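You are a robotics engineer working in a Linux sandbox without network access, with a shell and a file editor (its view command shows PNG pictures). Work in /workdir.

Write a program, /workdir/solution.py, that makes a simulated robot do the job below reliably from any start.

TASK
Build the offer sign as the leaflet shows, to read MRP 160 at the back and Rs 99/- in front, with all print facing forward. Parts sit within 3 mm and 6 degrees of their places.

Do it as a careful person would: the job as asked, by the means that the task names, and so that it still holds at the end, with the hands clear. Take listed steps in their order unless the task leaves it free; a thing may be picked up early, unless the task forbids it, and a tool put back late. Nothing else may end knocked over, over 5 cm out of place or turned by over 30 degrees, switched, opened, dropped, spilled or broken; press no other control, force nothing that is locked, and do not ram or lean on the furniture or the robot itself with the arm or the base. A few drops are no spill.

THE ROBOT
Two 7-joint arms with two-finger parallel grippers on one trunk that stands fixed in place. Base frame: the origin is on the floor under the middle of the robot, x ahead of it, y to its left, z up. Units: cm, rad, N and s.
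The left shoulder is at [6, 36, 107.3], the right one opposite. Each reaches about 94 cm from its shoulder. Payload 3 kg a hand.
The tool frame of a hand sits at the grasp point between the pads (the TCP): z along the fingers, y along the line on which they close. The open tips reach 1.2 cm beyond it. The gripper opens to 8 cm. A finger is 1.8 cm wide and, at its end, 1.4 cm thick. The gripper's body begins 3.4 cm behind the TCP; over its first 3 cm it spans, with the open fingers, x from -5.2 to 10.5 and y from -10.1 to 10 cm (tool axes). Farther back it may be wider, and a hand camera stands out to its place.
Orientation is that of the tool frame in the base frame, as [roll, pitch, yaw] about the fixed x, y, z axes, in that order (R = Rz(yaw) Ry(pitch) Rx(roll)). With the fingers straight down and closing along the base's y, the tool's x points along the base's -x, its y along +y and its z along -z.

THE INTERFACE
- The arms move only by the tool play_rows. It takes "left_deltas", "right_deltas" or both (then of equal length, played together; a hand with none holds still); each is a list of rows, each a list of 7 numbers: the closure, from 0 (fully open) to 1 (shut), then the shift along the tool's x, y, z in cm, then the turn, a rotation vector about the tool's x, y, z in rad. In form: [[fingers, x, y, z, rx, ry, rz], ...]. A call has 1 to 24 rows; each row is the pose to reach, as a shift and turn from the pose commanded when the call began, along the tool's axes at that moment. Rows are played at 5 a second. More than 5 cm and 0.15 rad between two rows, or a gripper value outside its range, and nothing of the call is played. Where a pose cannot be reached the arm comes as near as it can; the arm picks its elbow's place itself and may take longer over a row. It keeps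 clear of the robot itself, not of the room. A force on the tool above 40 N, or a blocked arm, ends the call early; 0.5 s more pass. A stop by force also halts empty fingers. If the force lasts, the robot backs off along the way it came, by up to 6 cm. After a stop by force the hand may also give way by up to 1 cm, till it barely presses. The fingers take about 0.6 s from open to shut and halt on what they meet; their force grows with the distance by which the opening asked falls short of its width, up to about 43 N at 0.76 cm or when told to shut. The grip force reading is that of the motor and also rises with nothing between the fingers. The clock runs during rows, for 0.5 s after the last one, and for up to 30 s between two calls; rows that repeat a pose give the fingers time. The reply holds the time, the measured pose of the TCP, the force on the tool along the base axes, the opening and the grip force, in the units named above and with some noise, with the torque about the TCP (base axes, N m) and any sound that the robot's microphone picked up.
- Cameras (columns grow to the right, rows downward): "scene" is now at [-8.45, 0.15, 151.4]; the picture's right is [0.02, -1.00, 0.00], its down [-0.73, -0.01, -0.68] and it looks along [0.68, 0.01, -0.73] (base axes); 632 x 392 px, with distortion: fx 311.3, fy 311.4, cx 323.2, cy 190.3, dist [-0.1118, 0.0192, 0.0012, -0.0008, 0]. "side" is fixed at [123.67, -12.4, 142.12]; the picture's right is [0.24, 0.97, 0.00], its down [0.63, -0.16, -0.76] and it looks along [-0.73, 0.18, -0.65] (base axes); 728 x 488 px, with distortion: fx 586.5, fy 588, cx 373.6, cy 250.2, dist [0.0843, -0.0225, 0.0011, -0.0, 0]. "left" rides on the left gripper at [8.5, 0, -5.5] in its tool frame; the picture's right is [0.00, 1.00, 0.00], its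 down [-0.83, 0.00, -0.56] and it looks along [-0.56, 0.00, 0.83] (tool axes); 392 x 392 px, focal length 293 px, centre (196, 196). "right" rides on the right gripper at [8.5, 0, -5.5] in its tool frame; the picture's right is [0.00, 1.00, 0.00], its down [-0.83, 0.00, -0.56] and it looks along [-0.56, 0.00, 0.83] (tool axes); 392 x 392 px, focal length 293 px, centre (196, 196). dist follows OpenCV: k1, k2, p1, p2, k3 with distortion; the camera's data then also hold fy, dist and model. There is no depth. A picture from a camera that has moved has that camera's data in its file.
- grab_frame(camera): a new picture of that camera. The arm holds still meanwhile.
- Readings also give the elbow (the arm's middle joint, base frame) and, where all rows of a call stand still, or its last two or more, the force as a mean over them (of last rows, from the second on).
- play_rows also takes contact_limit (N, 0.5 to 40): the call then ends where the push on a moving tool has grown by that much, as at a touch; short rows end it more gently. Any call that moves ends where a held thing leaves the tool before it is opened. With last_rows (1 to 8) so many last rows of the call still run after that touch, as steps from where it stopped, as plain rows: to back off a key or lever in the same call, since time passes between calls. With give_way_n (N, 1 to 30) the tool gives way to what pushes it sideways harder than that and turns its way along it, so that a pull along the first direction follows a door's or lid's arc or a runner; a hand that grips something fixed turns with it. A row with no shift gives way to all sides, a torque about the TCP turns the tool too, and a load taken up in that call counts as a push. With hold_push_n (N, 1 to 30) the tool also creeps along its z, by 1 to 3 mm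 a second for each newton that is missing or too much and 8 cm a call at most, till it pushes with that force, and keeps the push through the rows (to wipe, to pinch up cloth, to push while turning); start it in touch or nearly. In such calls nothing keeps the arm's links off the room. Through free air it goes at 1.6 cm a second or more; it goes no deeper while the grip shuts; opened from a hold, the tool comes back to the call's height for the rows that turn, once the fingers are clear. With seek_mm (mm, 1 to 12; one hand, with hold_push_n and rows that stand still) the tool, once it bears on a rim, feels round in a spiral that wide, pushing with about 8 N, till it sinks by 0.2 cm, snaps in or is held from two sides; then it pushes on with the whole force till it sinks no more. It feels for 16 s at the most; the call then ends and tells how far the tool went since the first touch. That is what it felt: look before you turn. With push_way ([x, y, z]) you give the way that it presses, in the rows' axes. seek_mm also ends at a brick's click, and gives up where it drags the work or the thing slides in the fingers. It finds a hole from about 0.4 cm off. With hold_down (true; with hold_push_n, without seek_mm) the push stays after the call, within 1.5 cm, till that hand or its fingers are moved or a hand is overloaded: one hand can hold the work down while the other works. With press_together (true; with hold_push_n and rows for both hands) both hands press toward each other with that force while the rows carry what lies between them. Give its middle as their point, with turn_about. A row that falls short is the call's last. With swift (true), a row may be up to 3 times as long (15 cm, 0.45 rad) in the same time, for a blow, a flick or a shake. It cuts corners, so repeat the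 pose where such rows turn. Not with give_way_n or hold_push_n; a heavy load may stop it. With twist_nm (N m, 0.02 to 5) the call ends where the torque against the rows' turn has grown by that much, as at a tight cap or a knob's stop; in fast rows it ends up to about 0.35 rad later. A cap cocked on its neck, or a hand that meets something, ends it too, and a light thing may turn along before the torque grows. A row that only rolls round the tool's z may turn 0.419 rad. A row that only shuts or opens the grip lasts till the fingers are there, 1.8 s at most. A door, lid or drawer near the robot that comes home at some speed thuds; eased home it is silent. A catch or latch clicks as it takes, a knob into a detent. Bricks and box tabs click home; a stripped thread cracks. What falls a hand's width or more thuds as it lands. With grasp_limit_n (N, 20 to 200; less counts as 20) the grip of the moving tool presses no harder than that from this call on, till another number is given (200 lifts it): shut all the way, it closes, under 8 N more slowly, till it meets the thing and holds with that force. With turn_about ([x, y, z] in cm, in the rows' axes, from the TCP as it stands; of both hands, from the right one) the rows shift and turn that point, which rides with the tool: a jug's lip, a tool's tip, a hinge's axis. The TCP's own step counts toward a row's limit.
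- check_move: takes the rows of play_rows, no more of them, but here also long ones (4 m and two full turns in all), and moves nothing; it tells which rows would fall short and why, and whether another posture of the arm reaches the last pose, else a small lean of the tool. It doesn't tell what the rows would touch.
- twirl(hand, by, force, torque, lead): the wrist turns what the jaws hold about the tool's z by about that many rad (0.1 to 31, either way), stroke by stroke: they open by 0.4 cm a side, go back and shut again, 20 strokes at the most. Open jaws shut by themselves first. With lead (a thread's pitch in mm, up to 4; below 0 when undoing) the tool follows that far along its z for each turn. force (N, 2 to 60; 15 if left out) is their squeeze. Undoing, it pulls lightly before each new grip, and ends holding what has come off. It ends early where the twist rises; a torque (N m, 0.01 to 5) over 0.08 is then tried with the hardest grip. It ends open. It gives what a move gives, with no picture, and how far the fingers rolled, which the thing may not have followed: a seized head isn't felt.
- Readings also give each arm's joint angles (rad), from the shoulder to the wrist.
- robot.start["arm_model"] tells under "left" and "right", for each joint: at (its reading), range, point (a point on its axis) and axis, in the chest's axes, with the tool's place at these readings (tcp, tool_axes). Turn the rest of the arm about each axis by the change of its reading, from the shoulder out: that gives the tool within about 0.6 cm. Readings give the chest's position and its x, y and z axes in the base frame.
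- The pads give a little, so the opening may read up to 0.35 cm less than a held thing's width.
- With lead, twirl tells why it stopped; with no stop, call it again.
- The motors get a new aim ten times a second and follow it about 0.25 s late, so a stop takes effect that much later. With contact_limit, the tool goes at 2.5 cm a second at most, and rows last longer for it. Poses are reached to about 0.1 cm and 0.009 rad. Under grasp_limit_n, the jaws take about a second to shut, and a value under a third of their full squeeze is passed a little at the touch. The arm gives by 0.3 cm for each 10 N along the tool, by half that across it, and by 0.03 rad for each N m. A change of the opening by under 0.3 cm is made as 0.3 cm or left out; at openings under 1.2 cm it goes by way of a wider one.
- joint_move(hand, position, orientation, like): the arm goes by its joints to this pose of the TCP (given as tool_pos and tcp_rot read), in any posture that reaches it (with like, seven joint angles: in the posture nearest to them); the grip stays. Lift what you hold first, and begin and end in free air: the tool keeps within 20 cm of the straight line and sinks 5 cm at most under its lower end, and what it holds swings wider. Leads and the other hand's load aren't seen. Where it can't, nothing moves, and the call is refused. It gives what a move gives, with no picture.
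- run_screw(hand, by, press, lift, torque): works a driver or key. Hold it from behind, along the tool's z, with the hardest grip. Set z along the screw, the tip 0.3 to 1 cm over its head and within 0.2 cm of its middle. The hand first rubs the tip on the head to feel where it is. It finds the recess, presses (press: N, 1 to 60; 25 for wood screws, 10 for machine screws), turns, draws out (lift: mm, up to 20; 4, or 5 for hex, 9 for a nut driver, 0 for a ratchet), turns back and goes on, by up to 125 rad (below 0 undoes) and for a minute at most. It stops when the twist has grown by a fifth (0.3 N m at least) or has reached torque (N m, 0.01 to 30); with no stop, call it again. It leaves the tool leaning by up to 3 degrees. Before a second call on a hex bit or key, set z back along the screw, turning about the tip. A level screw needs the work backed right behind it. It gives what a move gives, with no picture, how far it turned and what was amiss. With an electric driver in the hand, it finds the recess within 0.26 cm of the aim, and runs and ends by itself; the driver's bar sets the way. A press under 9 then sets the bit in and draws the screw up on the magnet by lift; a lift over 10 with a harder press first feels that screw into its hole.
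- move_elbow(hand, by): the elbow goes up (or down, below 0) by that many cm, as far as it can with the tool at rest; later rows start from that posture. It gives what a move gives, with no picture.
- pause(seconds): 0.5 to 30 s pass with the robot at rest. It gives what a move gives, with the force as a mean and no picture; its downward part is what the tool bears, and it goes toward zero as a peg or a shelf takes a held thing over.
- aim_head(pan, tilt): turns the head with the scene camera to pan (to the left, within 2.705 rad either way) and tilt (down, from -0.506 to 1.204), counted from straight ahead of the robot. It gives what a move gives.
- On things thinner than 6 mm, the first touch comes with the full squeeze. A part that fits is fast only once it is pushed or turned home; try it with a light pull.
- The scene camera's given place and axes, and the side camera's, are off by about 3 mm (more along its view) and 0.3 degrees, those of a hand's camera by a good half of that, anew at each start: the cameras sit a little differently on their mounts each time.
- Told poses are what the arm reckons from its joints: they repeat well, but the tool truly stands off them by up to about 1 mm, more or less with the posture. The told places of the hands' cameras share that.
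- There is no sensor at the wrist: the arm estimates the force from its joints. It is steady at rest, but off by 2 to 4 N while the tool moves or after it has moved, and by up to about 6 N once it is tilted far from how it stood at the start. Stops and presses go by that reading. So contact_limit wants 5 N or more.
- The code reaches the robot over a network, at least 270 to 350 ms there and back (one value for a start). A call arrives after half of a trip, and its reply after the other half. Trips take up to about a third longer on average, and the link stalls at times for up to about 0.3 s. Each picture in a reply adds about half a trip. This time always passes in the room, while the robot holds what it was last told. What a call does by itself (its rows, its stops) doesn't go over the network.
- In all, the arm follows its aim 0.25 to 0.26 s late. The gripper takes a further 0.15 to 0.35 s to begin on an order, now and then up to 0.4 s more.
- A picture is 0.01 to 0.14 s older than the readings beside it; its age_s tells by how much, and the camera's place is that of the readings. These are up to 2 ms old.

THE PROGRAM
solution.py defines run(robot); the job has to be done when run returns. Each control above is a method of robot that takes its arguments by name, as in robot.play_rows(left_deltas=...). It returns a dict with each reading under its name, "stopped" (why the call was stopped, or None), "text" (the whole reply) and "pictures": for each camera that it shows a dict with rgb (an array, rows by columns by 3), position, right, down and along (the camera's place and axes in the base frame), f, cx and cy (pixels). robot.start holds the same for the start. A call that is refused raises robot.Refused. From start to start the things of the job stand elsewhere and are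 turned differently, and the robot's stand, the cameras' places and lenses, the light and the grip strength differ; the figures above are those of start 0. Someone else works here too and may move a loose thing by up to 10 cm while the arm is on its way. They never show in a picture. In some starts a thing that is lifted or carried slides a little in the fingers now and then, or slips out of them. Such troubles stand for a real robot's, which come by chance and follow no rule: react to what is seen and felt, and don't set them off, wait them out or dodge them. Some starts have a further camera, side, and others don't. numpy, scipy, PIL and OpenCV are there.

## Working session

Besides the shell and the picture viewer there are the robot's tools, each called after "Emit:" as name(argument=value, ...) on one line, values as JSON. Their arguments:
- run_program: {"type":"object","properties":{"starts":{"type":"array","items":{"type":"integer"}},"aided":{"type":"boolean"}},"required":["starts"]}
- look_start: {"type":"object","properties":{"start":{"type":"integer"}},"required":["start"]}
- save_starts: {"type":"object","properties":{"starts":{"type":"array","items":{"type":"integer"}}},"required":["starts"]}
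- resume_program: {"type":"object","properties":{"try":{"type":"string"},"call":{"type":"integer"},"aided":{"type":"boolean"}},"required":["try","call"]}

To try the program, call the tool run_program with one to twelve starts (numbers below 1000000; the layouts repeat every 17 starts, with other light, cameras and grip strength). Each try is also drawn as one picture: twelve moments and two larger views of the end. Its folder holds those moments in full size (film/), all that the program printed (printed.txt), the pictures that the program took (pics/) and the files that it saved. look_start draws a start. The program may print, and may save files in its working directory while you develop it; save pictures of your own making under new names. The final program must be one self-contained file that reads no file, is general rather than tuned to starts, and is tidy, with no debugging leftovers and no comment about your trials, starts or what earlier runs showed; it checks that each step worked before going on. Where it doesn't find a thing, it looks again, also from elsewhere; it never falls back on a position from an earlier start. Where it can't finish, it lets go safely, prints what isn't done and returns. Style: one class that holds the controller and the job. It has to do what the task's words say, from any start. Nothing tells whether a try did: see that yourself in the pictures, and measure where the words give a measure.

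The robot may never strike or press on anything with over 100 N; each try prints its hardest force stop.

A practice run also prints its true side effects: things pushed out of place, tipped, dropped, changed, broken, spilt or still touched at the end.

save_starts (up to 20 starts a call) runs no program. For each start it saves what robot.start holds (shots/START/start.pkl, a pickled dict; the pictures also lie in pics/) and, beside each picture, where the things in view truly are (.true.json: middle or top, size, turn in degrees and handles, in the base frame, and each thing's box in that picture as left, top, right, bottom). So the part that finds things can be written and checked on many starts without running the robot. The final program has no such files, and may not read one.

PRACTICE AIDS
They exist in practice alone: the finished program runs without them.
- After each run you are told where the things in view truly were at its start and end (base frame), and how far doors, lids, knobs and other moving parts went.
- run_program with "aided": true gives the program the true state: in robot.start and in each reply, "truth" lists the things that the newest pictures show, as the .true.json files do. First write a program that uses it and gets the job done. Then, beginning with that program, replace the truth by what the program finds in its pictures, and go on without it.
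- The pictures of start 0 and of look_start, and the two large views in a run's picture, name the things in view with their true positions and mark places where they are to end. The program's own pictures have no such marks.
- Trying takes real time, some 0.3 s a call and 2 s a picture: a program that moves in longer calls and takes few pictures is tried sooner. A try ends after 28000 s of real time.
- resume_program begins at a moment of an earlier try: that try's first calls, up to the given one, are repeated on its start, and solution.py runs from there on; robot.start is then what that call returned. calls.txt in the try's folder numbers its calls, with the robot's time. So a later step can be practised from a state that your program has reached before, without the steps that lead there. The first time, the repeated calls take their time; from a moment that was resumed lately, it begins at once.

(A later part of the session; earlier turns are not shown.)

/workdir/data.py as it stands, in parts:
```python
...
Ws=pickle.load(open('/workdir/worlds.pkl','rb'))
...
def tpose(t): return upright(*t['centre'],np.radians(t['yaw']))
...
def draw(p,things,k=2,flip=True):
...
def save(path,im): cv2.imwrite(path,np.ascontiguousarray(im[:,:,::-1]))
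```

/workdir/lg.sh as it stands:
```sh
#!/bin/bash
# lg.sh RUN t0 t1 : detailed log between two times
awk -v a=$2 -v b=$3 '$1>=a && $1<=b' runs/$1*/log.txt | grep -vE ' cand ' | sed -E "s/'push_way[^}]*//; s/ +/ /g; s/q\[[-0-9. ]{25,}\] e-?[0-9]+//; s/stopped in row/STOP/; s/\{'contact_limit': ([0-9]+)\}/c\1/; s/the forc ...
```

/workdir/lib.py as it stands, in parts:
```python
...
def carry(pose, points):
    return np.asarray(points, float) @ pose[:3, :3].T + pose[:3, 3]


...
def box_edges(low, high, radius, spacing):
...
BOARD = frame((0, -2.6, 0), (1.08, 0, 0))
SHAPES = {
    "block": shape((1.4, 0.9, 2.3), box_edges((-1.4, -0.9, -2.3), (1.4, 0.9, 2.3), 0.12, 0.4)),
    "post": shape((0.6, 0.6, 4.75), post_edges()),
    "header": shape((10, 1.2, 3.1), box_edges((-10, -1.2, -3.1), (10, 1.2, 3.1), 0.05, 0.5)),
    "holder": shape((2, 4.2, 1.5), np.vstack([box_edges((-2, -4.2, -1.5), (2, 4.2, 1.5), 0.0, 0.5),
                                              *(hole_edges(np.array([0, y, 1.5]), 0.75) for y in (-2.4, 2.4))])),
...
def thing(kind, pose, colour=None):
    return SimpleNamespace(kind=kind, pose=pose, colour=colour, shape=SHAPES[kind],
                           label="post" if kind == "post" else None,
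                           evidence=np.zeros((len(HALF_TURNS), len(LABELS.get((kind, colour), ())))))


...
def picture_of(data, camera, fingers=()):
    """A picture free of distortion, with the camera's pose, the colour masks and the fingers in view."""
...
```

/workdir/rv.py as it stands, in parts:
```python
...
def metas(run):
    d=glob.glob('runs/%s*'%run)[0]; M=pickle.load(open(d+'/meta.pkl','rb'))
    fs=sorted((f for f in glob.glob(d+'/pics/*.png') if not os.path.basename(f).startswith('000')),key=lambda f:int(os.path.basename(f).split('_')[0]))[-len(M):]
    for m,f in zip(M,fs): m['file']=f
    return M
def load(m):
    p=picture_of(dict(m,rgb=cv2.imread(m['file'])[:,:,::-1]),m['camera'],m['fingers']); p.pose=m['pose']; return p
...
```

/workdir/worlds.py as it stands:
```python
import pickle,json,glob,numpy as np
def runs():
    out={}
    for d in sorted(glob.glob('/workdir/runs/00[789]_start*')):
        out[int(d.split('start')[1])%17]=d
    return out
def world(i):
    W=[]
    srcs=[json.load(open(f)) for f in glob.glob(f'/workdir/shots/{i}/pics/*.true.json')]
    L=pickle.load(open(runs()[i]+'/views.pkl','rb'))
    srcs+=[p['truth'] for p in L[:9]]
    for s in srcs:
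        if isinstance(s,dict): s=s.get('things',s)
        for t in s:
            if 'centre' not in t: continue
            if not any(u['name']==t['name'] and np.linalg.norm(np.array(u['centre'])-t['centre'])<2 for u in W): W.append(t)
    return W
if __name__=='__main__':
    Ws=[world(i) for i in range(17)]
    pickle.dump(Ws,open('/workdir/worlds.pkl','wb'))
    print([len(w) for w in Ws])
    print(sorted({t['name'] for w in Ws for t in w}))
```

```bash
cd /workdir && cat src/g_hand.py src/z_dev.py
```

```text
    # Handling

    def confirm(self, part, earlier=()):
        """Look at a part, which has to be about where it was thought to be, and fit its pose; returns the pictures."""
        seen, others, pictures = altered(part), self.boxes_but(part), [*earlier, self.look(self.hand)]
        quality = align(seen, pictures[-1:], others, leeway(part))
        if quality < (0.4 if part.kind == "post" else 0.5):
            trace("confirm", seen, quality, part.pose)
            raise RuntimeError(f"the {name_of(part)} is not where it should be")
        if earlier:
            align(seen, pictures, others, np.maximum(leeway(part), (0, 0, 0.15, 0, 0, 0)))
        trace("confirm", seen, quality, part.pose)
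        part.pose = seen.pose
        return pictures

    def finger_room(self, pose, width, part):
        """The widest useful opening that the neighbours leave at this pose."""
        gap = swept_gaps(pose[None], finger_boxes(width), self.boxes_but(part))[0]
        return min(width + float(np.clip(2 * (gap - 0.4), 0.5, 1.4)), 8.0)

    def pick(self, move):
        """Take hold of a part and lift it clear; returns the hold as it turned out."""
        hand, part = move.hand, move.part
        opening = self.finger_room(part.pose @ move.approach, move.room, part)
        back = way_back(part, part.pose @ move.approach)
        self.travel(hand, shifted(part.pose @ move.approach, HOVER * back), opening)
        pictures = self.confirm(part)
        self.line(hand, shifted(part.pose @ move.approach, 2.0 * back), 1.0, contact_limit=8)
        pictures = self.confirm(part, pictures)
        goal = part.pose @ move.approach
        if swept_gaps(goal[None], finger_boxes(opening), [self.table_box()])[0] < 0.5:
            self.touch(hand, shifted(goal, -0.6 * UP), 0.3, 6)
            self.rise(hand, 0.15)
        else:
            self.line(hand, goal, 1.0, contact_limit=8)
        self.confirm(part, pictures)
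        found = inverse(self.tool(hand)) @ part.pose
        square, width = between_pads(part, found)
        if move.room > width + 0.1:
            self.narrow(hand, width + 0.6)
        self.set_opening(hand, 0.0)
        if not width - 0.45 < self.opening(hand) < min(move.room, width + 1.0) + 0.3:
            raise RuntimeError(f"the fingers missed the {name_of(part)}")
        self.held = SimpleNamespace(part=part, pose=square, grasped=square, width=self.opening(hand))
        self.rise(hand, 3.5 if part.kind == "post" and part.pose[2, 2] > 0.7 else 1.3)
        cocked = [blend(found, square, share) for share in (0.0, 0.5)] if self.opening(hand) > width + 0.05 else []
        self.measure_hold(self.look(hand), cocked)
        return self.hold()

    def hold(self):
        """The present grasp, as the plans take it."""
        return SimpleNamespace(part=self.held.part, hand=self.hand, grasp=inverse(self.held.pose),
                               width=self.held.width + 0.1, slot=None, cost=0.0)

    def measure_hold(self, picture, cocked=()):
        """Fit the held part's pose in the hand, which changes when it slides."""
        tool, held, others = self.tool(self.hand), self.held, self.boxes_but(self.held.part)

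        def fit(pose, spread, doubt):
            seen = altered(held.part, pose=tool @ pose)
            return align(seen, [picture], others, spread, tool) - doubt, inverse(tool) @ seen.pose

        fits = [fit(held.grasped, (0.06, 0.04, 0.06, 0.005, 0.015, 0.005), 0.0)]
        fits += [fit(pose, (0.15, 0.1, 0.15, 0.07, 0.05, 0.07), 0.0) for pose in cocked]
        if max(quality for quality, _ in fits) < 0.9:
            down = unit(-tool[2, :3] * (1, 0, 1))
            slides = [step * down for step in (0, 0.5, 1, 1.5)] + [step * np.cross(down, (0, 1, 0)) for step in (-1, -0.5, 0.5, 1)]
            fits += [fit(shifted(held.grasped, slide), spread, doubt) for slide in slides
                     for spread, doubt in (((0.06, 0.04, 0.25, 0.005, 0.015, 0.005), 0.05),
                                           ((0.2, 0.04, 0.3, 0.005, 0.12, 0.005), 0.15))]
        quality, pose = max(fits, key=lambda fit: fit[0])
        trace("hold", altered(held.part, pose=tool @ pose), [fit[0] for fit in fits], tool @ held.grasped)
        if quality > 0.3:
            held.pose, held.grasped = pose, held.grasped if pose is fits[0][1] else pose

    def owner_in(self, picture, slot):
        """The pose of the thing that has this place, as the picture shows it around the place."""
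        seen, boxes = altered(slot.owner), self.boxes_but(slot.owner, self.held and self.held.part)
        if self.held:
            boxes += boxes_of([altered(self.held.part, pose=self.tool(self.hand) @ self.held.pose)])
        pivot = frame(carry(seen.pose, slot.pose[:3, 3] * (1, 1, 0)))
        if not in_sight(seen, [picture], boxes):
            return seen.pose
        quality = align(seen, [picture], boxes, (0.12, 0.12, 0.04, 0.001, 0.001, 0.008), pivot)
        trace("base", seen, quality, slot.owner.pose)
        if quality < 0.4:
            raise RuntimeError(f"the {slot.owner.kind} is not where it should be")
        return seen.pose

    def insert(self, move):
        """Steer the held part over its place by sight and lower it in as far as the hand has room."""
        hand, slot = move.hand, move.slot
        place = inverse(slot.owner.pose) @ move.goal
        for attempt in range(4):
            for _ in range(2):
                picture = self.look(hand)
                self.measure_hold(picture)
                home = self.owner_in(picture, slot) @ place @ inverse(self.held.pose)
                self.line(hand, shifted(home, (slot.depth + 0.5) * UP), 1.0, contact_limit=10)
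            shorts = np.arange(-0.1, slot.depth - 0.3, 0.1)
            poses = np.array([shifted(move.goal, short * UP) for short in shorts]) @ inverse(self.held.pose)
            clear = swept_gaps(poses, HAND_BOXES + finger_boxes(self.held.width), self.boxes_but(move.part)) > 0.1
            if not clear.any():
                raise RuntimeError(f"no room for the hand at the place of the {name_of(slot)}")
            goal = shifted(home, shorts[clear.argmax()] * UP)
            if self.touch(hand, goal, 0.3, 10) > 0.3 and (slot.kind != "post" or attempt > 1):
                trace("blocked", self.tool(hand)[:3, 3] - home[:3, 3])
                self.play(hand, [self.aims[hand]] * 3, hold_push_n=8, seek_mm=3, push_way=(-home[2, :3]).tolist())
            trace("inserted", self.tool(hand)[:3, 3] - home[:3, 3], shorts[clear.argmax()])
            if self.tool(hand)[2, 3] < max(goal[2, 3] + 0.3, home[2, 3] + slot.depth / 2):
                return
            self.rise(hand, home[2, 3] + slot.depth + 1.0 - self.aims[hand][2, 3])
        raise RuntimeError(f"the {name_of(slot)} does not go in")

    def lower(self, move):
        """Lower the held part till it bears on the table, or as far as the hand's body has room."""
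        self.measure_hold(self.look(move.hand))
        goal = move.goal @ inverse(self.held.pose)
        self.line(move.hand, shifted(goal, 1.0 * UP), 1.0, contact_limit=10)
        room = swept_gaps(goal[None], HAND_BOXES, [self.table_box()])[0]
        self.touch(move.hand, shifted(goal, max(-0.3, 0.2 - room) * UP), 0.3, 7)

    def release(self, hand):
        """Open the fingers and draw the hand straight up."""
        part, self.held = self.held and self.held.part, None
        self.set_opening(hand, self.finger_room(self.tool(hand), self.opening(hand), part))
        self.rise(hand, min(HOVER, self.table + 25 - self.tool(hand)[2, 3]))

    def put(self, move):
        """Bring the held part to the goal of the move, let go and see that it stands there."""
        hand, part, slot = move.hand, move.part, move.slot
        self.travel(hand, over_goal(move) @ inverse(self.held.pose))
        if slot is None:
            self.lower(move)
            part.pose = move.goal
            self.release(hand)
            self.confirm(part)
            return
        self.insert(move)
        slot.part, part.pose = part, home_of(slot)
        self.release(hand)
        picture = self.look(hand)
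        owner = self.owner_in(picture, slot)
        if in_sight(part, [picture], self.boxes_but(part)) and not self.sits(slot, part, [picture], owner):
            raise RuntimeError(f"the {name_of(slot)} does not sit in its place")
        if slot.owner is self.base:
            self.move_base(owner)

    def slide(self, move):
        """Slide a lying part along, with the shut finger tips on it or behind it."""
        hand, part = move.hand, move.part
        self.travel(hand, shifted(part.pose @ move.approach, HOVER * UP), SHUT)
        self.confirm(part)
        self.line(hand, shifted(part.pose @ move.approach, 1.2 * UP), 1.0, contact_limit=8)
        self.touch(hand, shifted(part.pose @ move.approach, -0.6 * move.bearing * UP), 0.2, 6)
        self.line(hand, shifted(self.aims[hand], -0.15 * move.bearing * UP))
        self.touch(hand, shifted(self.aims[hand], move.goal[:3, 3] - part.pose[:3, 3]), 0.4, 15)
        self.rise(hand, HOVER)
        part.pose = move.goal
        self.confirm(part)

    def carry_out(self, move):
        """Make a move; if the part lies otherwise in the fingers than planned, choose its goal anew."""
        trace("move", move)
        self.shifted.add(name_of(move.part))
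        if move.grasp is None:
            self.slide(move)
            return
        self.failed.append((move.hand, move.part.pose @ move.approach))
        hold = self.pick(move)
        distance, angle = apart(hold.grasp, move.grasp)
        if not self.workable(altered(move, grasp=hold.grasp)) or distance > 0.5 or angle > 0.08:
            move = move.slot and self.best_move([hold], move.slot) or self.aside([hold])
            if move is None:
                raise RuntimeError(f"the {name_of(hold.part)} lies badly in the fingers")
            trace("move", move)
        self.put(move)
        self.failed.pop()
        if move.part.colour and not move.part.label:
            move.part.evidence = 0 * move.part.evidence
            self.read_closely()

    def free_hand(self):
        """After a setback: set down what the hand holds, and draw the hand back."""
        if self.held:
            move = self.aside([self.hold()])
            self.put(move) if move else self.let_go()
        elif self.hand:
            self.release(self.hand)

    def let_go(self):
        """Lower what the hand holds straight down till it bears on something, and let go of it."""
        here = self.aims[self.hand]
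        self.touch(self.hand, shifted(here, (self.table + 1 - here[2, 3]) * UP), 1.0, 7)
        self.release(self.hand)

    # The job

    def assemble(self):
        for _ in self.slots:
            move = self.early_move()
            if move is None:
                break
            self.carry_out(move)
        for slot in self.slots:
            for _ in range(8):
                if not slot.part:
                    self.carry_out(self.next_move(slot))
            if not slot.part:
                raise RuntimeError(f"the {name_of(slot)} does not get to its place")

    def restore_spares(self):
        """Put what was moved aside or knocked over, and is no part of the sign, back where it stood."""
        for item in self.spares():
            for _ in range(4):
                stand, boxes = self.stands.get(name_of(item)), self.boxes_but(item)
                if item.pose[2, 2] > 0.9 and (stand is None or max(np.divide(apart(item.pose, stand), (3, 0.3))) < 1):
                    break
                holds = self.holds(item, boxes) or self.holds(item, boxes, SKEWED)
                goals = [shifted(stand, shift) for shift in (0 * UP, *(2 * spokes(8)))] if stand is not None else []
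                goals = [goal for goal in goals if swept_gaps(goal[None], item.shape.boxes, boxes)[0] > 0.3]
                move = self.first_workable(self.pair(holds, goals[:1], boxes, 0.2, 40) or self.pair(holds, goals, boxes, 0.2, 40))
                move = move or item.pose[2, 2] < 0.9 and (self.aside(holds) or self.sliding_out(item))
                if not move:
                    print(f"The {name_of(item)} cannot be put back.")
                    break
                self.carry_out(move)

    def inspect(self):
        """Look at the finished sign from the front."""
        pictures, yaw = [], yaw_of(self.base.pose)
        for x, turn in ((-7, -0.3), (7, 0.3)):
            goal = viewing(carry(self.base.pose, (x, -13, 27)), yaw + np.pi / 2 + turn, np.radians(60))
            for hand in sorted(HANDS, key=lambda side: side != self.hand):
                if self.view_from(hand, goal):
                    pictures.append(self.look(hand))
                    break
        for slot in self.slots if pictures else ():
            if not self.sits(slot, slot.part, pictures, self.base.pose):
                raise RuntimeError(f"the {name_of(slot)} does not sit in its place")

    def build(self):
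        """Work till the sign stands; after each setback look at everything anew, from other places."""
        for offset in OFFSETS:
            try:
                self.free_hand()
                self.survey(offset)
                self.assemble()
                self.restore_spares()
                self.inspect()
                break
            except (RuntimeError, self.robot.Refused) as setback:
                print(f"Setback: {setback}.")
                trace("setback", setback)
        try:
            if self.held:
                self.let_go()
            if self.hand:
                self.travel(self.hand, PARKS[self.hand], 8.0)
        except (RuntimeError, self.robot.Refused) as setback:
            print(f"The arm is not back at rest: {setback}.")
        missing = [name_of(slot) for slot in self.slots if not slot.part]
        print(f"Not in place: {', '.join(missing)}." if missing else "The sign is built.")


def run(robot):
    SignBuilder(robot).build()


import pickle, time, traceback
DEV = SimpleNamespace(truth={}, log=None, t=0, meta=[], B=None, n=0)
NAMES = {'1': 'one', '6': 'six', '0': 'zero', '8': 'eight', '9': 'nine', '5': 'five', '/-': 'stroke', 'MRP': 'red', 'Rs': 'green word', 'BLEACH': 'header', 'post': 'sign post'}


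def say(*args):
    if DEV.log:
        print('%6.1f' % DEV.t, *args, file=DEV.log, flush=True)


def fmt(v, n=2):
    return '[' + ' '.join('%.*f' % (n, x) for x in np.ravel(v)) + ']'


def versus(item):
    name = NAMES.get(item.label) or {'base': 'sign base', 'holder': 'holder', 'leaflet': 'leaflet'}.get(item.kind) or item.colour
    ts = [t for t in DEV.truth if name in t['name'] and (item.kind != 'post' or 'holder' not in t['name'])]
    if not ts:
        return ''
    t = min(ts, key=lambda t: length(np.array(t['centre']) - item.pose[:3, 3]))
    return 'err %s yaw %.1f tilt %.1f/%s' % (fmt(item.pose[:3, 3] - t['centre']), (np.degrees(yaw_of(item.pose)) - t['yaw'] + 180) % 360 - 180, np.degrees(np.arccos(np.clip(item.pose[2, 2], -1, 1))), t['tilt'])


def change(a, b):
    return fmt(a[:3, 3] - b[:3, 3]) + fmt(np.degrees(turn_of(a @ inverse(b))), 1)


def trace(kind, *a):
    if not DEV.log:
        return
    if kind in ('play', 'joint_move'):
        hand, n, options, st = a
        DEV.t = st['t']
        say('  .', kind, hand[0], n, options or '', fmt(st[hand + '_tool_pos']), 'o%.2f g%.0f' % (st[hand + '_opening'], st[hand + '_grasp_force']), 'F' + fmt(st[hand + '_wrist_force'], 0), 'q' + fmt(st[hand + '_joint angles'], 1), 'e%.0f' % st[hand + '_elbow'][1], (st['stopped'] or '')[:70], st.get('heard') or '')
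    elif kind == 'candidate':
        say('  . cand', a[0].kind, a[0].colour, fmt(a[0].pose[:3, 3], 1), 's%.2f q%.2f' % a[1:3])
    elif kind in ('confirm', 'hold', 'base', 'sits'):
        say(' ', kind, a[0].label or '', 'q' + fmt(a[1] if np.size(a[1]) < 4 else [a[1][0], max(a[1]), np.argmax(a[1])]), 'moved', change(a[0].pose, a[2]), versus(a[0]))
    elif kind == 'survey':
        B = a[0]
        say('SURVEY table %.2f' % B.table, *(h + change(B.mounts[h], np.eye(4)) for h in HANDS))
        for item in B.things():
            say('   ', item.kind, item.colour or '', item.label, fmt(item.pose[:3, 3], 1), versus(item))
            if item.pose[2, 2] < .99 or not item.label and item.colour: say('ODD', item.kind, item.colour, item.label, fmt(item.pose[:3, 3], 1), 'up' + fmt(item.pose[2, :3]), versus(item).split('yaw')[0])
        for t in DEV.truth:
            if t['tilt'] > 5 and 'leaflet' not in t['name'] and not any(length(i.pose[:3, 3] - t['centre']) < 0.3 for i in B.parts): say('TRUE', t['name'], t['centre'], t['tilt'])
    elif kind == 'move':
        m = a[0]
        if m.grasp is None:
            return say('MOVE SLIDE', m.part.label, m.hand, fmt(m.goal[:3, 3] - m.part.pose[:3, 3], 1), m.bearing, 'cost %.1f' % m.cost)
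        say('MOVE', m.part.label, m.hand, 'to slot' if m.slot else 'to table ' + fmt(m.goal[:3, 3], 1), 'w%.1f/%.1f cost %.1f' % (m.width, getattr(m, 'room', 0), m.cost), 'lean %.0f->%.0f' % tuple(np.degrees(np.arccos(np.clip(-(p @ m.grasp)[2, 2], -1, 1))) for p in (m.part.pose, m.goal)))
    elif kind == 'setback':
        say('SETBACK', a[0], '<-', '/'.join(f.name for f in traceback.extract_tb(a[0].__traceback__)[2:] if f.name not in ('carry_out', 'follow', 'play')))
        snapshot()
    else:
        say(' ', kind, *(fmt(x) if not isinstance(x, str) else x for x in a))


def keep(picture, reply, builder):
    if reply.get('truth'):
        names = {t['name'] for t in reply['truth']}
        DEV.truth = reply['truth'] + [t for t in DEV.truth if t['name'] not in names]
    data = {k: v for k, v in reply['pictures'][picture.camera].items() if k != 'rgb'}
    held = builder.held and (builder.held.part.kind, builder.held.part.colour, builder.held.pose)
    DEV.meta.append(dict(data, camera=picture.camera, pose=picture.pose, fingers=picture.fingers, truth=reply.get('truth'), held=held, t=DEV.t,
                         tool=builder.tool(picture.camera) if picture.camera in HANDS else None,
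                         things=[(i.kind, i.colour, i.label, i.pose) for i in builder.things()]))
    say('  . picture', len(DEV.meta) - 1)
    return picture


def snapshot():
    pickle.dump(DEV.meta, open('meta.pkl', 'wb'))


DROPS = 0
DROP_KINDS = ('block', 'post', 'header')
DROP_CHANCE = 0.3
SKIP = 0


class Clumsy(SignBuilder):
    left = None

    def put(self, move):
        if self.left is None:
            self.left, self.random = DROPS, np.random.default_rng(int(1000 * abs(self.robot.start['right_tool_pos'][0] + self.robot.start['left_tool_pos'][1])))
        if self.left and move.part.kind in DROP_KINDS and self.random.random() < DROP_CHANCE:
            poses = self.way_to(move.hand, over_goal(move) @ inverse(self.held.pose), 0.0)
            if poses:
                self.left -= 1
                self.follow(move.hand, poses[:1 + int(self.random.random() * len(poses))])
                say('DROP', move.part.label, fmt((self.tool(move.hand) @ self.held.pose)[:3, 3], 1))
                held, self.held = self.held, None
                self.set_opening(move.hand, held.width + 0.5)
                self.held = held
                self.set_opening(move.hand, 0.0)
        super().put(move)


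def run(robot):
    DEV.log = open('log.txt', 'w')
    DEV.B = Clumsy(robot)
    DEV.B.slots = DEV.B.slots[SKIP:]
    try:
        DEV.B.build()
    finally:
        snapshot()
        say('END')
```

```bash
cd /workdir && sed -n 278,308p src/c_vision.py; ls runs | tail -8; ./lg.sh 022_start51 340 412 170 | tail -70
```

```text
    sides = np.array([HANDS.index(picture.camera) for picture in pictures])
    for width in (3.0, 3.0, 2.0, 2.0, 1.5, 1.0, 1.0, 1.0):
        normal, pull = np.diag(prior), prior * (wanted - total)
        for index, item in enumerate(things):
            others = boxes_of(other for other in things if other is not item)
            terms = edge_terms(item, pictures, others, frame(item.pose[:3, 3]), 7)
            if terms is None:
                continue
            offsets, weights = nearest_edges(terms, width)
            slopes = np.zeros((len(offsets), count))
            for side in (0, 1):
                slopes[:, 6 * side:6 * side + 6] = terms.by_camera * (sides[terms.picture] == side)[:, None]
            slopes[:, [13 + 3 * index, 14 + 3 * index, 12, 15 + 3 * index]] = terms.by_thing[:, [0, 1, 2, 5]]
            normal += slopes.T * weights / 30 @ slopes
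            pull += slopes.T * weights / 30 @ offsets
        step = np.linalg.solve(normal, pull)
        total += step
        for hand, twist in zip(HANDS, step[:12].reshape(2, 6)):
            change = frame(twist[:3], twist[3:])
            mounts[hand] = mounts[hand] @ change
            for picture in pictures:
                picture.pose = picture.pose @ change if picture.camera == hand else picture.pose
        for item, (x, y, yaw) in zip(things, step[13:].reshape(-1, 3)):
            item.pose = twisted(item.pose, frame(item.pose[:3, 3]), np.array([x, y, step[12], 0, 0, yaw]))
    return mounts, float(total[12])


def cells_of(points):
    return (np.asarray(points)[..., :2] - MAP_CORNER) / MAP_CELL


021_start45
021_start46
021_start47
021_start48
022_start49
022_start50
022_start51
022_start52
 341.0 l 0 elbow [78.00 14.52 102.18] o7.97 g0 F[1 1 1]  
 343.3 l 7 [74.78 12.16 102.25] o7.97 g0 F[1 1 0]  
 345.7 l 7 [71.45 9.99 102.24] o7.97 g0 F[1 -1 2]  
 345.7 pic 49
 348.5 l 7 [66.27 22.55 112.97] o7.97 g0 F[2 -1 1]  
 350.8 l 7 [61.06 35.03 124.01] o7.97 g0 F[1 -1 1]  
 353.3 r 8 [37.43 -7.94 100.14] o7.97 g0 F[-1 -0 1]  
 353.3 pic 50
 356.0 r 6 [61.49 -12.03 100.21] o7.97 g0 F[1 1 -0]  
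 356.0 pic 51
 358.8 r 7 [68.74 -14.30 100.20] o7.97 g0 F[-1 1 -1]  
 360.3 r 0 elbow [68.74 -14.22 100.15] o7.97 g0 F[-1 1 0]  
 362.6 r 7 [76.01 -16.45 100.20] o7.97 g0 F[-2 1 -0]  
 362.6 pic 52
 364.3 r 0 elbow [75.99 -16.49 100.21] o7.97 g0 F[-3 1 -0]  
 366.6 r 7 [77.22 -13.22 100.16] o7.97 g0 F[-0 2 -0]  
 368.0 r 0 elbow [77.20 -13.20 100.20] o7.97 g0 F[1 1 -2]  
 370.3 r 7 [78.51 -9.95 100.25] o7.97 g0 F[-1 3 -0]  
 370.3 pic 53
 372.3 r 0 elbow [78.48 -9.97 100.22] o7.97 g0 F[0 2 2]  
 374.7 r 7 [50.45 -15.97 100.21] o7.97 g0 F[1 2 1]  
 374.7 pic 54
 377.7 r 7 [45.26 -17.19 100.20] o7.97 g0 F[1 -1 -0]  
 379.9 r 7 [39.97 -18.49 100.19] o7.97 g0 F[1 0 -0]  
 379.9 pic 55
 379.9 confirm MRP q[0.96] moved [-0.03 0.02 -0.00][0.0 -0.0 -1.0] err [0.05 0.07 0.05] yaw -0.9 tilt 0.0/0
 379.9 confirm Rs q[0.93] moved [-0.02 0.01 0.00][0.0 0.0 2.2] err [-0.02 0.16 0.08] yaw 2.1 tilt 0.0/0
 379.9 confirm 6 q[0.86] moved [-0.02 0.01 -0.00][0.0 0.0 -0.3] err [0.01 0.06 0.08] yaw -0.7 tilt 0.1/0
 379.9 confirm 0 q[0.85] moved [0.01 0.00 -0.00][0.0 -0.0 -0.8] err [0.06 0.13 0.10] yaw -0.6 tilt 0.0/0
 379.9 confirm 8 q[0.87] moved [0.02 0.01 0.00][0.0 0.0 -0.3] err [0.03 0.07 0.08] yaw 0.5 tilt 0.0/0
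 379.9 confirm 1 q[0.92] moved [-0.03 0.03 -0.00][0.0 0.0 -0.0] err [-0.05 -0.02 0.07] yaw -0.6 tilt 0.0/0
 379.9 confirm 9 q[0.91] moved [-0.03 0.01 0.00][0.0 0.0 -0.6] err [0.05 0.08 0.07] yaw -1.7 tilt 0.0/0
 379.9 confirm 5 q[0.91] moved [-0.03 -0.00 0.01][-0.0 0.0 0.8] err [0.04 0.08 0.07] yaw 0.1 tilt 0.0/0
 379.9 confirm 9 q[0.91] moved [0.00 0.02 0.01][0.0 0.0 -0.0] err [0.01 0.12 0.08] yaw 0.6 tilt 0.0/0
 379.9 sits post q[0.79] moved [-0.04 0.00 0.14][-0.2 0.4 -0.0] err [0.00 0.04 0.15] yaw 167.5 tilt 0.5/1
 379.9 sits post q[0.87] moved [0.01 0.00 0.05][-0.5 0.4 0.0] err [0.06 0.02 0.16] yaw -179.5 tilt 0.7/0
 379.9 confirm q[0.85] moved [0.00 0.02 0.00][0.0 0.0 0.1] err [0.04 0.13 0.05] yaw -0.1 tilt 0.0/0
 396.4 r 0 elbow [39.98 -18.48 100.17] o7.97 g0 F[-1 1 -1]  
 398.7 r 7 [36.91 -29.21 106.06] o7.97 g0 F[1 3 -1]  
 400.9 r 7 [34.04 -39.91 111.99] o7.97 g0 F[-0 2 -4]  
 403.8 l 10 [65.74 26.33 83.91] o7.97 g0 F[-1 -3 3]  
 403.8 pic 56
 406.6 l 6 [68.29 29.75 83.31] o7.97 g0 F[-0 -1 1]  
 406.6 pic 57
 408.9 l 4 [67.16 34.40 86.22] o7.97 g0 F[-0 -3 2]  
 408.9 pic 58
 408.9 SURVEY table 74.05 left[-0.06 0.15 -0.04][-0.0 -0.1 0.1] right[-0.01 0.22 -0.35][0.1 0.1 0.0]
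 408.9 base None [62.3 2.1 77.0] err [0.11 0.04 0.05] yaw -0.5 tilt 0.0/0
 408.9 leaflet None [100.9 8.2 87.3] err [39.10 -37.25 0.00] yaw -97.0 tilt 0.0/0
 408.9 holder None [81.2 15.2 75.6] err [0.04 0.13 0.05] yaw -0.1 tilt 0.0/0
 408.9 block red MRP [83.9 -4.3 76.4] err [0.05 0.07 0.05] yaw -0.9 tilt 0.0/0
 408.9 block green Rs [42.8 10.6 76.4] err [-0.02 0.16 0.08] yaw 2.1 tilt 0.0/0
 408.9 block white 6 [76.9 0.8 76.4] err [0.01 0.06 0.08] yaw -0.7 tilt 0.1/0
 408.9 block white 0 [48.2 11.7 76.4] err [0.06 0.13 0.10] yaw -0.6 tilt 0.0/0
 408.9 block white 8 [48.2 1.6 76.4] err [0.03 0.07 0.08] yaw 0.5 tilt 0.0/0
 408.9 block white 1 [68.1 -12.4 76.4] err [-0.05 -0.02 0.07] yaw -0.6 tilt 0.0/0
 408.9 block yellow 9 [83.1 3.3 76.4] err [0.05 0.08 0.07] yaw -1.7 tilt 0.0/0
 408.9 block yellow 5 [77.5 8.6 76.4] err [0.04 0.08 0.07] yaw 0.1 tilt 0.0/0
 408.9 block yellow 9 [43.1 2.2 76.4] err [0.01 0.12 0.08] yaw 0.6 tilt 0.0/0
 408.9 post grey post [62.1 10.3 81.6] err [0.04 0.03 0.00] yaw 167.5 tilt 0.0/1
 408.9 post grey post [69.7 -1.5 81.6] err [0.05 0.02 0.10] yaw -179.5 tilt 0.0/0
 408.9 header green None [65.1 23.7 77.3] err [22.31 13.29 0.97] yaw -162.3 tilt 37.8/0
 408.9 ODD header green None [65.1 23.7 77.3] up[0.00 0.61 0.79] err [22.31 13.29 0.97] 
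 408.9 TRUE yellow stroke block [72.5, 26.0, 74.9] 90
 408.9 TRUE sign header [64.9, 21.9, 75.2] 90
 408.9 MOVE None left to table [51.0 -6.0 75.6] w4.0/4.0 cost 2.0 lean 0->0
```

```bash
cd /workdir && cat rv.py t15.py plan1.py
```

```text
# rv.py RUN idx... : view pictures of a run with the model overlaid ; load(run,i)
from data import *
import sys,glob,os
def metas(run):
    d=glob.glob('runs/%s*'%run)[0]; M=pickle.load(open(d+'/meta.pkl','rb'))
    fs=sorted((f for f in glob.glob(d+'/pics/*.png') if not os.path.basename(f).startswith('000')),key=lambda f:int(os.path.basename(f).split('_')[0]))[-len(M):]
    for m,f in zip(M,fs): m['file']=f
    return M
def load(m):
    p=picture_of(dict(m,rgb=cv2.imread(m['file'])[:,:,::-1]),m['camera'],m['fingers']); p.pose=m['pose']; return p
def things(m):
    out=[]
    for k,c,l,T in m['things']:
        t=thing(k,T,c); t.label=l; out.append(t)
    if m['held']: out.append(thing(m['held'][0],m['tool']@m['held'][2],m['held'][1]))
    return out
if __name__=='__main__':
    M=metas(sys.argv[1]); ims=[]
    for a in sys.argv[2:]:
        m=M[int(a.rstrip('n'))]; ims.append(cv2.resize(draw(load(m),[] if a.endswith('n') else [t for t in things(m) if t.kind!='leaflet'],2),(520,520),interpolation=cv2.INTER_AREA))
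    n=min(3,len(ims)) if len(ims)!=4 else 2
    while len(ims)%n: ims.append(ims[0]*0)
    save('v/a.png',np.vstack([np.hstack(ims[i:i+n]) for i in range(0,len(ims),n)]))
def builder(run,k,start):
    M=metas(run); m=M[k]; st=pickle.load(open(f'shots/{start%17}/start.pkl','rb')); B=SignBuilder(SimpleNamespace(start=st)); B.state=dict(st); B.table=74.0
    B.inside,B.bare=table_maps([load(x) for x in M[:12]],74.0)
    for kd,c,l,T in m['things']:
        t=thing(kd,T,c); t.label=l
        if kd in('base','leaflet','holder'): setattr(B,kd,t)
        else: B.parts.append(t)
    for s in B.slots:
        for p in B.parts:
            if length((B.base.pose@s.pose)[:3,3]-p.pose[:3,3])<.4: s.part=p
    B.hand=m['camera']; B.aims[B.hand]=m['tool']
    return B,m
def at(run,t,start):
    M=metas(run); k=[i for i,m in enumerate(M) if m['t']>t][0]
    B,m=builder(run,k,start); B.move_base(B.base.pose); B.table=B.base.pose[2,3]-2.9
    P=[load(x) for x in M[:12]]; i0,b0=table_maps(P,B.table); B.ceiling=fall_map(i0,b0,[t for t in things(M[14]) if t.kind!='leaflet'])
    return B
def top(B,p,extra=(),S=400,R=22):
    im=np.full((S,S,3),235,np.uint8); c=p.pose[:2,3]
    def px(P): return np.round((np.asarray(P)[...,:2]-c)*(1,-1)*S/(2*R)+S/2).astype(np.int32)
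    for t in [B.leaflet]+[t for t in B.things() if t is not B.leaflet]:
        for T,h in boxes_of([t])[::-1]:
            col=(255,0,0) if t is p else {'base':(90,90,110),'leaflet':(200,200,255),'holder':(200,150,90),'header':(0,120,0),'post':(0,0,0)}.get(t.kind,(220,200,0))
            hull=cv2.convexHull(px(carry(T,CORNERS*h))); cv2.fillConvexPoly(im,hull,col); cv2.polylines(im,[hull],True,(0,0,0))
    for T,h in extra: cv2.polylines(im,[cv2.convexHull(px(carry(T,CORNERS*h)))],True,(255,0,255))
    return im
from rv import *
M=metas(sys.argv[1]); t0=float(sys.argv[2]); c=np.array(eval(sys.argv[3])); R=float(sys.argv[4]) if len(sys.argv)>4 else 7
ims=[]
for m in [m for m in M if m['t']>=t0 and m['camera'] in HANDS][:11]:
    p=load(m); px=project(p,c[None])[0]; d=length(c-p.pose[:3,3]); r=R*293/d
    if not in_frame(p,px[None])[0]: continue
    A=np.array([[130/r,0,130-px[0]*130/r],[0,130/r,130-px[1]*130/r]])
    im=cv2.warpAffine((255*(np.clip(p.rgb,0,255)/255)**.7).astype(np.uint8),A,(260,260),flags=cv2.INTER_CUBIC)[::-1,::-1]
    ims.append(im)
while len(ims)%4: ims.append(ims[0]*0)
save('v/a.png',np.vstack([np.hstack(ims[i:i+4]) for i in range(0,len(ims),4)][:2]))
from data import *
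import time,sys
LAB={'one':'1','six':'6','zero':'0','eight':'8','nine':'9','five':'5','stroke':'/-','red':'MRP','green':'Rs','header':'BLEACH','sign post':'post'}
def setup(i):
    st=pickle.load(open(f'shots/{i}/start.pkl','rb')); B=SignBuilder(SimpleNamespace(start=st)); B.table=74.0; B.hand='right'
    B.inside,B.bare=table_maps(views(i)[:9],74.0)
    for t in Ws[i]:
        n=t['name']
        if n=='sign base': B.base=thing('base',tpose(t))
        elif 'leaflet' in n: B.leaflet=thing('leaflet',tpose(t))
        elif 'holder' in n: B.holder=thing('holder',tpose(t))
        elif [k for k in LAB if k in n]:
            kind='block' if 'block' in n else n.split()[1]; p=thing(kind,tpose(t),{'post':'grey','header':'green'}.get(kind,n.split()[0])); p.label=[v for k,v in LAB.items() if k in n][0]; B.parts.append(p)
    B.move_base(B.base.pose); B.ceiling=fall_map(B.inside,B.bare,[t for t in B.things() if t is not B.leaflet])
    return B
def desc(m,slot):
    T=m.part.pose@m.approach
    if m.grasp is None: return 'SLIDE%.0f/c%.1f'%(apart(m.goal,m.part.pose)[0],m.cost)
    return '%s%s:%s%d/w%.1f/c%.1f'%('' if slot else '*',m.part.label or m.part.kind,m.hand[0],round(np.degrees(np.arccos(min(1,-T[2,2])))),m.room,m.cost)
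def simulate(B):
    s=''
    def do(m,slot):
        nonlocal s
        s+=' '+desc(m,slot); h=m.hand; B.state=dict(B.state); B.state[h+'_opening']=m.width+1; B.closure[h]=1-(m.width+1)/8
        a=shifted(m.part.pose@m.grasp,HOVER*UP); b=shifted(m.goal@m.grasp,((slot.depth if slot else 0)+2.5)*UP)
        if B.route(h,B.last if h==B.hand else PARKS[h],a,m.width+1) is None: s+='[NOWAY1]'
        B.held=SimpleNamespace(part=m.part,pose=inverse(m.grasp),width=m.width)
        if B.route(h,m.part.pose@m.grasp,b,m.width,B.held) is None: s+='[NOWAY2]'
        B.held=None; m.part.pose=m.goal; B.hand=h; B.aims[h]=B.last=shifted(m.goal@m.grasp,HOVER*UP)
        if B.route(h,B.last,PARKS[h],m.width+1) is None: s+='[NOPARK]'
        if slot: slot.part=m.part
    B.aims['right']=B.last=PARKS['right']
    for _ in range(6):
        m=B.early_move()
        if not m: break
        s+=' EARLY'; do(m,None)
    for slot in B.slots:
        for _ in range(4):
            if slot.part: break
            try: m=B.next_move(slot); do(m,m.slot)
            except RuntimeError as e:
                s+=' FAIL(%s)'%slot.label; p=[p for p in B.loose() if p.label==slot.label][0]; p.pose=B.base.pose@slot.pose; slot.part=p
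    return s
if __name__=='__main__':
    for i in map(int,sys.argv[1:]):
        B=setup(i); t0=time.time(); print(i,simulate(B),'t%.0f'%(time.time()-t0),flush=True)
```

```bash
cd /workdir && python rv.py 022_start51 45n 46n 48n 49n 56n 57n && python - <<'E'
from rv import *
M=metas('022_start51')
for i,m in enumerate(M[40:72],40):
    l=[t for t in (m['truth'] or []) if 'leaflet' in t['name']]
    print(i,round(m['t']),m['camera'],[(t['centre'],t['yaw']) for t in l],[np.round(T[:3,3],1).tolist() for k,c,l,T in m['things'] if k=='leaflet'])
E
```

```text
40 287 left [([62.7, 36.5, 87.3], 2.0)] [[63.2, 36.9, 87.1]]
41 292 left [([62.7, 36.5, 87.3], 2.0)] [[63.2, 36.9, 87.1]]
42 295 left [([62.7, 36.5, 87.3], 2.0)] [[63.2, 36.9, 87.1]]
43 300 left [([62.7, 36.5, 87.3], 2.0)] [[63.2, 36.9, 87.1]]
44 305 left [([62.7, 36.5, 87.3], 2.0)] [[63.2, 36.9, 87.1]]
45 324 left [([62.7, 36.5, 87.3], 2.0)] [[62.9, 36.6, 87.3]]
46 330 left [([62.7, 36.5, 87.3], 2.0)] [[62.9, 36.6, 87.3]]
47 332 left [] [[62.9, 36.6, 87.3]]
48 339 left [([62.7, 36.5, 87.3], 2.0)] [[62.9, 36.6, 87.3]]
49 346 left [([62.7, 36.5, 87.3], 2.0)] [[62.9, 36.6, 87.3]]
50 353 right [([62.7, 36.5, 87.3], 2.0)] [[62.9, 36.6, 87.3]]
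51 356 right [([62.7, 36.5, 87.3], 2.0)] [[62.9, 36.6, 87.3]]
52 363 right [] [[62.9, 36.6, 87.3]]
53 370 right [] [[62.9, 36.6, 87.3]]
54 375 right [([62.7, 36.5, 87.3], 2.0)] [[62.9, 36.6, 87.3]]
55 380 right [([62.7, 36.5, 87.3], 2.0)] [[62.9, 36.6, 87.3]]
56 404 left [([62.8, 42.5, 87.3], 2.0)] [[100.9, 8.2, 87.3]]
57 407 left [([62.9, 42.7, 87.3], 2.0)] [[100.9, 8.2, 87.3]]
58 409 left [([61.8, 45.5, 87.3], 7.0)] [[100.9, 8.2, 87.3]]
59 417 left [] [[100.9, 8.2, 87.3]]
60 420 left [] [[100.9, 8.2, 87.3]]
61 422 left [] [[100.9, 8.2, 87.3]]
62 426 left [] [[100.9, 8.2, 87.3]]
63 434 left [] [[100.9, 8.2, 87.3]]
64 442 left [] [[100.9, 8.2, 87.3]]
65 450 left [] [[100.9, 8.2, 87.3]]
66 455 left [([61.8, 45.5, 87.3], 7.0)] [[100.9, 8.2, 87.3]]
67 459 left [] [[100.9, 8.2, 87.3]]
68 467 left [] [[100.9, 8.2, 87.3]]
69 474 left [([61.8, 45.5, 87.3], 7.0)] [[100.9, 8.2, 87.3]]
70 483 right [([61.8, 45.5, 87.3], 7.0)] [[100.9, 8.2, 87.3]]
71 488 right [([61.8, 45.5, 87.3], 7.0)] [[100.9, 8.2, 87.3]]
```

View /workdir/v/a.png

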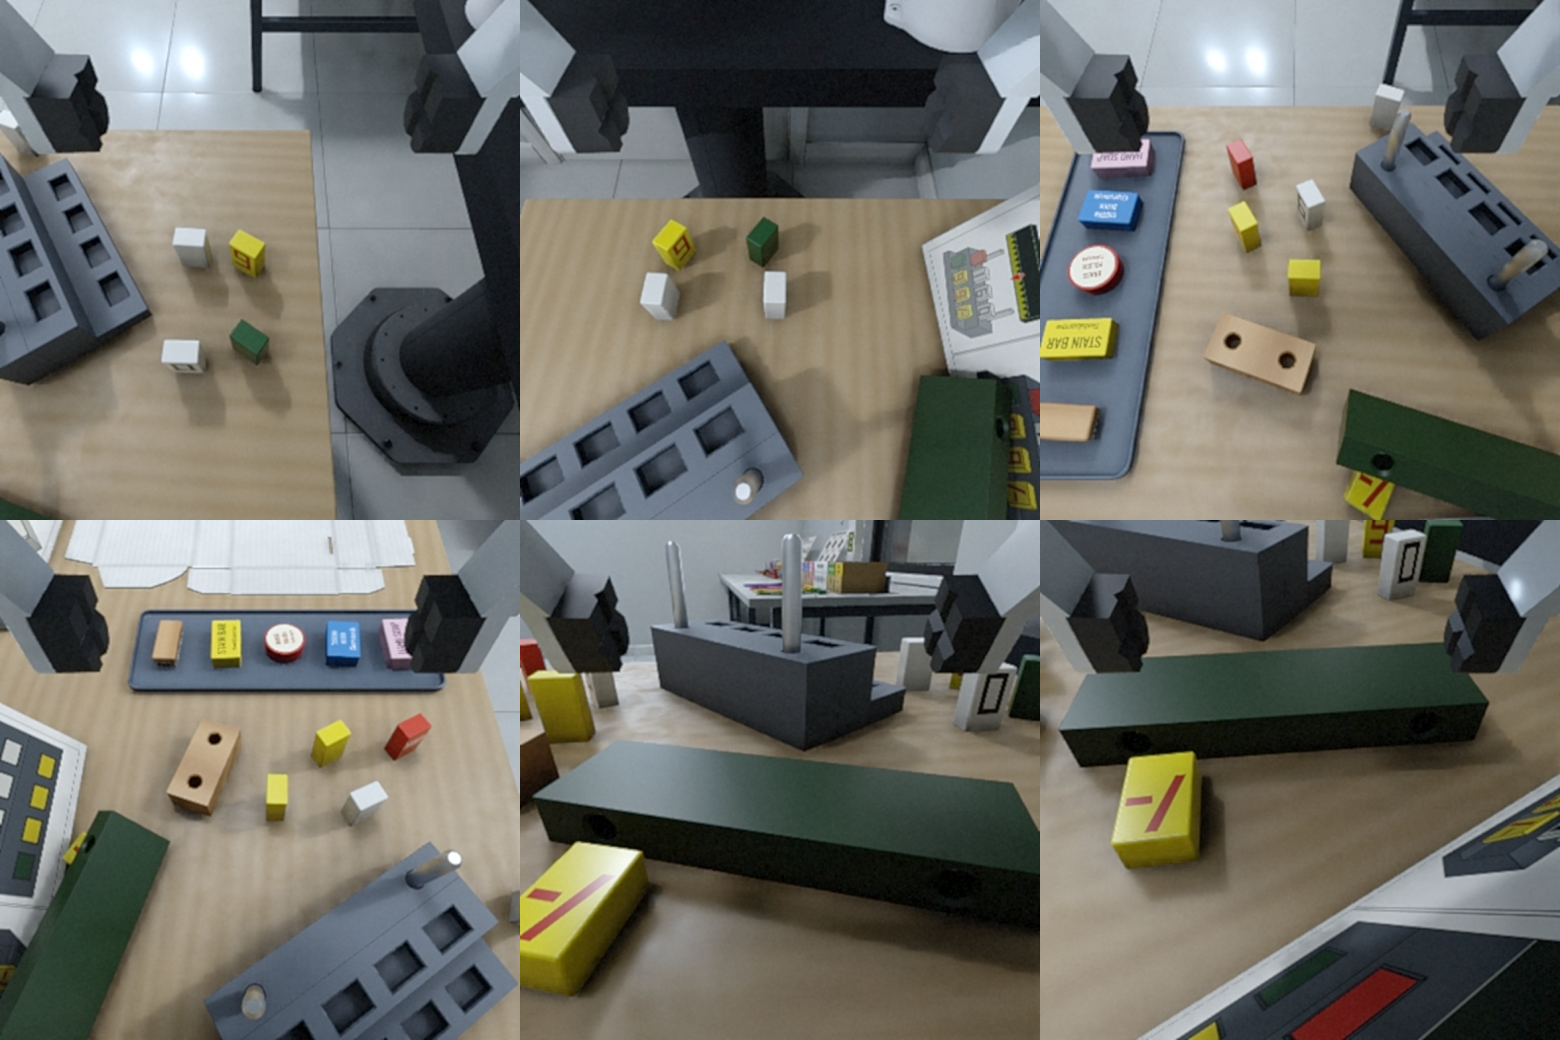

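```bash
cd /workdir && cat data.py && cat > t20.py <<'E'
from rv import *
import lib
def board_edges():
    e=box_edges((-21,-15,-0.1),(21,15,0.1),0.0,1.5)
    e[:,:3]=carry(BOARD,e[:,:3]); e[:,3:6]=e[:,3:6]@BOARD[:3,:3].T; e[:,6:9]=e[:,6:9]@BOARD[:3,:3].T
    return e
SHAPES['leaflet'].edges=board_edges()
ims=[]
for i in (0,3):
    st=pickle.load(open(f'shots/{i}/start.pkl','rb'))
    L=thing('leaflet',tpose([t for t in Ws[i] if 'leaflet' in t['name']][0]))
    for cam in ('scene','side'):
        if cam in st['pictures']:
            p=picture_of(st['pictures'][cam],cam); im=draw(p,[L],2); ims.append(cv2.resize(im,(900,580)))
while len(ims)%2: ims.append(ims[0]*0)
save('v/a.png',np.vstack([np.hstack(ims[i:i+2]) for i in range(0,len(ims),2)]))
E
python t20.py
```

```text
import pickle
from lib import *
from worlds import runs
np.set_printoptions(precision=2,suppress=True,linewidth=200)
Ws=pickle.load(open('/workdir/worlds.pkl','rb'))
def toolpose(st,h):
    T=frame(st[h+'_tool_pos']); T[:3,:3]=Rotation.from_euler('xyz',st[h+'_tcp_rot']).as_matrix(); return T
def pic(p):
    h=p['camera']; f=[]
    if h in HANDS: T=toolpose(p['state'],h); f=[(T@a,b) for a,b in finger_boxes(p['state'][h+'_opening'])]
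    q=picture_of(p,h,f); q.raw=p; return q
def views(i): return [pic(p) for p in pickle.load(open(runs()[i]+'/views.pkl','rb'))]
def tpose(t): return upright(*t['centre'],np.radians(t['yaw']))
def truth(i,name): return [t for t in Ws[i] if name in t['name']]
def draw(p,things,k=2,flip=True):
    im=cv2.resize((255*(np.clip(p.rgb,0,255)/255)**.7).astype(np.uint8),None,fx=k,fy=k,interpolation=cv2.INTER_CUBIC)
    for it in things:
        if it.shape.edges is None:
            for T,h in boxes_of([it]):
                c=(project(p,carry(T,CORNERS*h))+.5)*k
                for a in range(8):
                    for b in (1,2,4):
                        if not a&b: cv2.line(im,tuple(c[a].astype(int)),tuple(c[a|b].astype(int)),(255,0,255),1)
            continue
        _,px,_,w=outline(it,p,boxes_of(o for o in things if o is not it))
        for (u,v),x in zip((px+.5)*k-.5,w): cv2.circle(im,(int(round(u*4)),int(round(v*4))),3,(0,255,255) if x==1 else (255,0,255),-1,cv2.LINE_AA,2)
    return im[::-1,::-1].copy() if flip and p.camera in HANDS else im
def save(path,im): cv2.imwrite(path,np.ascontiguousarray(im[:,:,::-1]))
```

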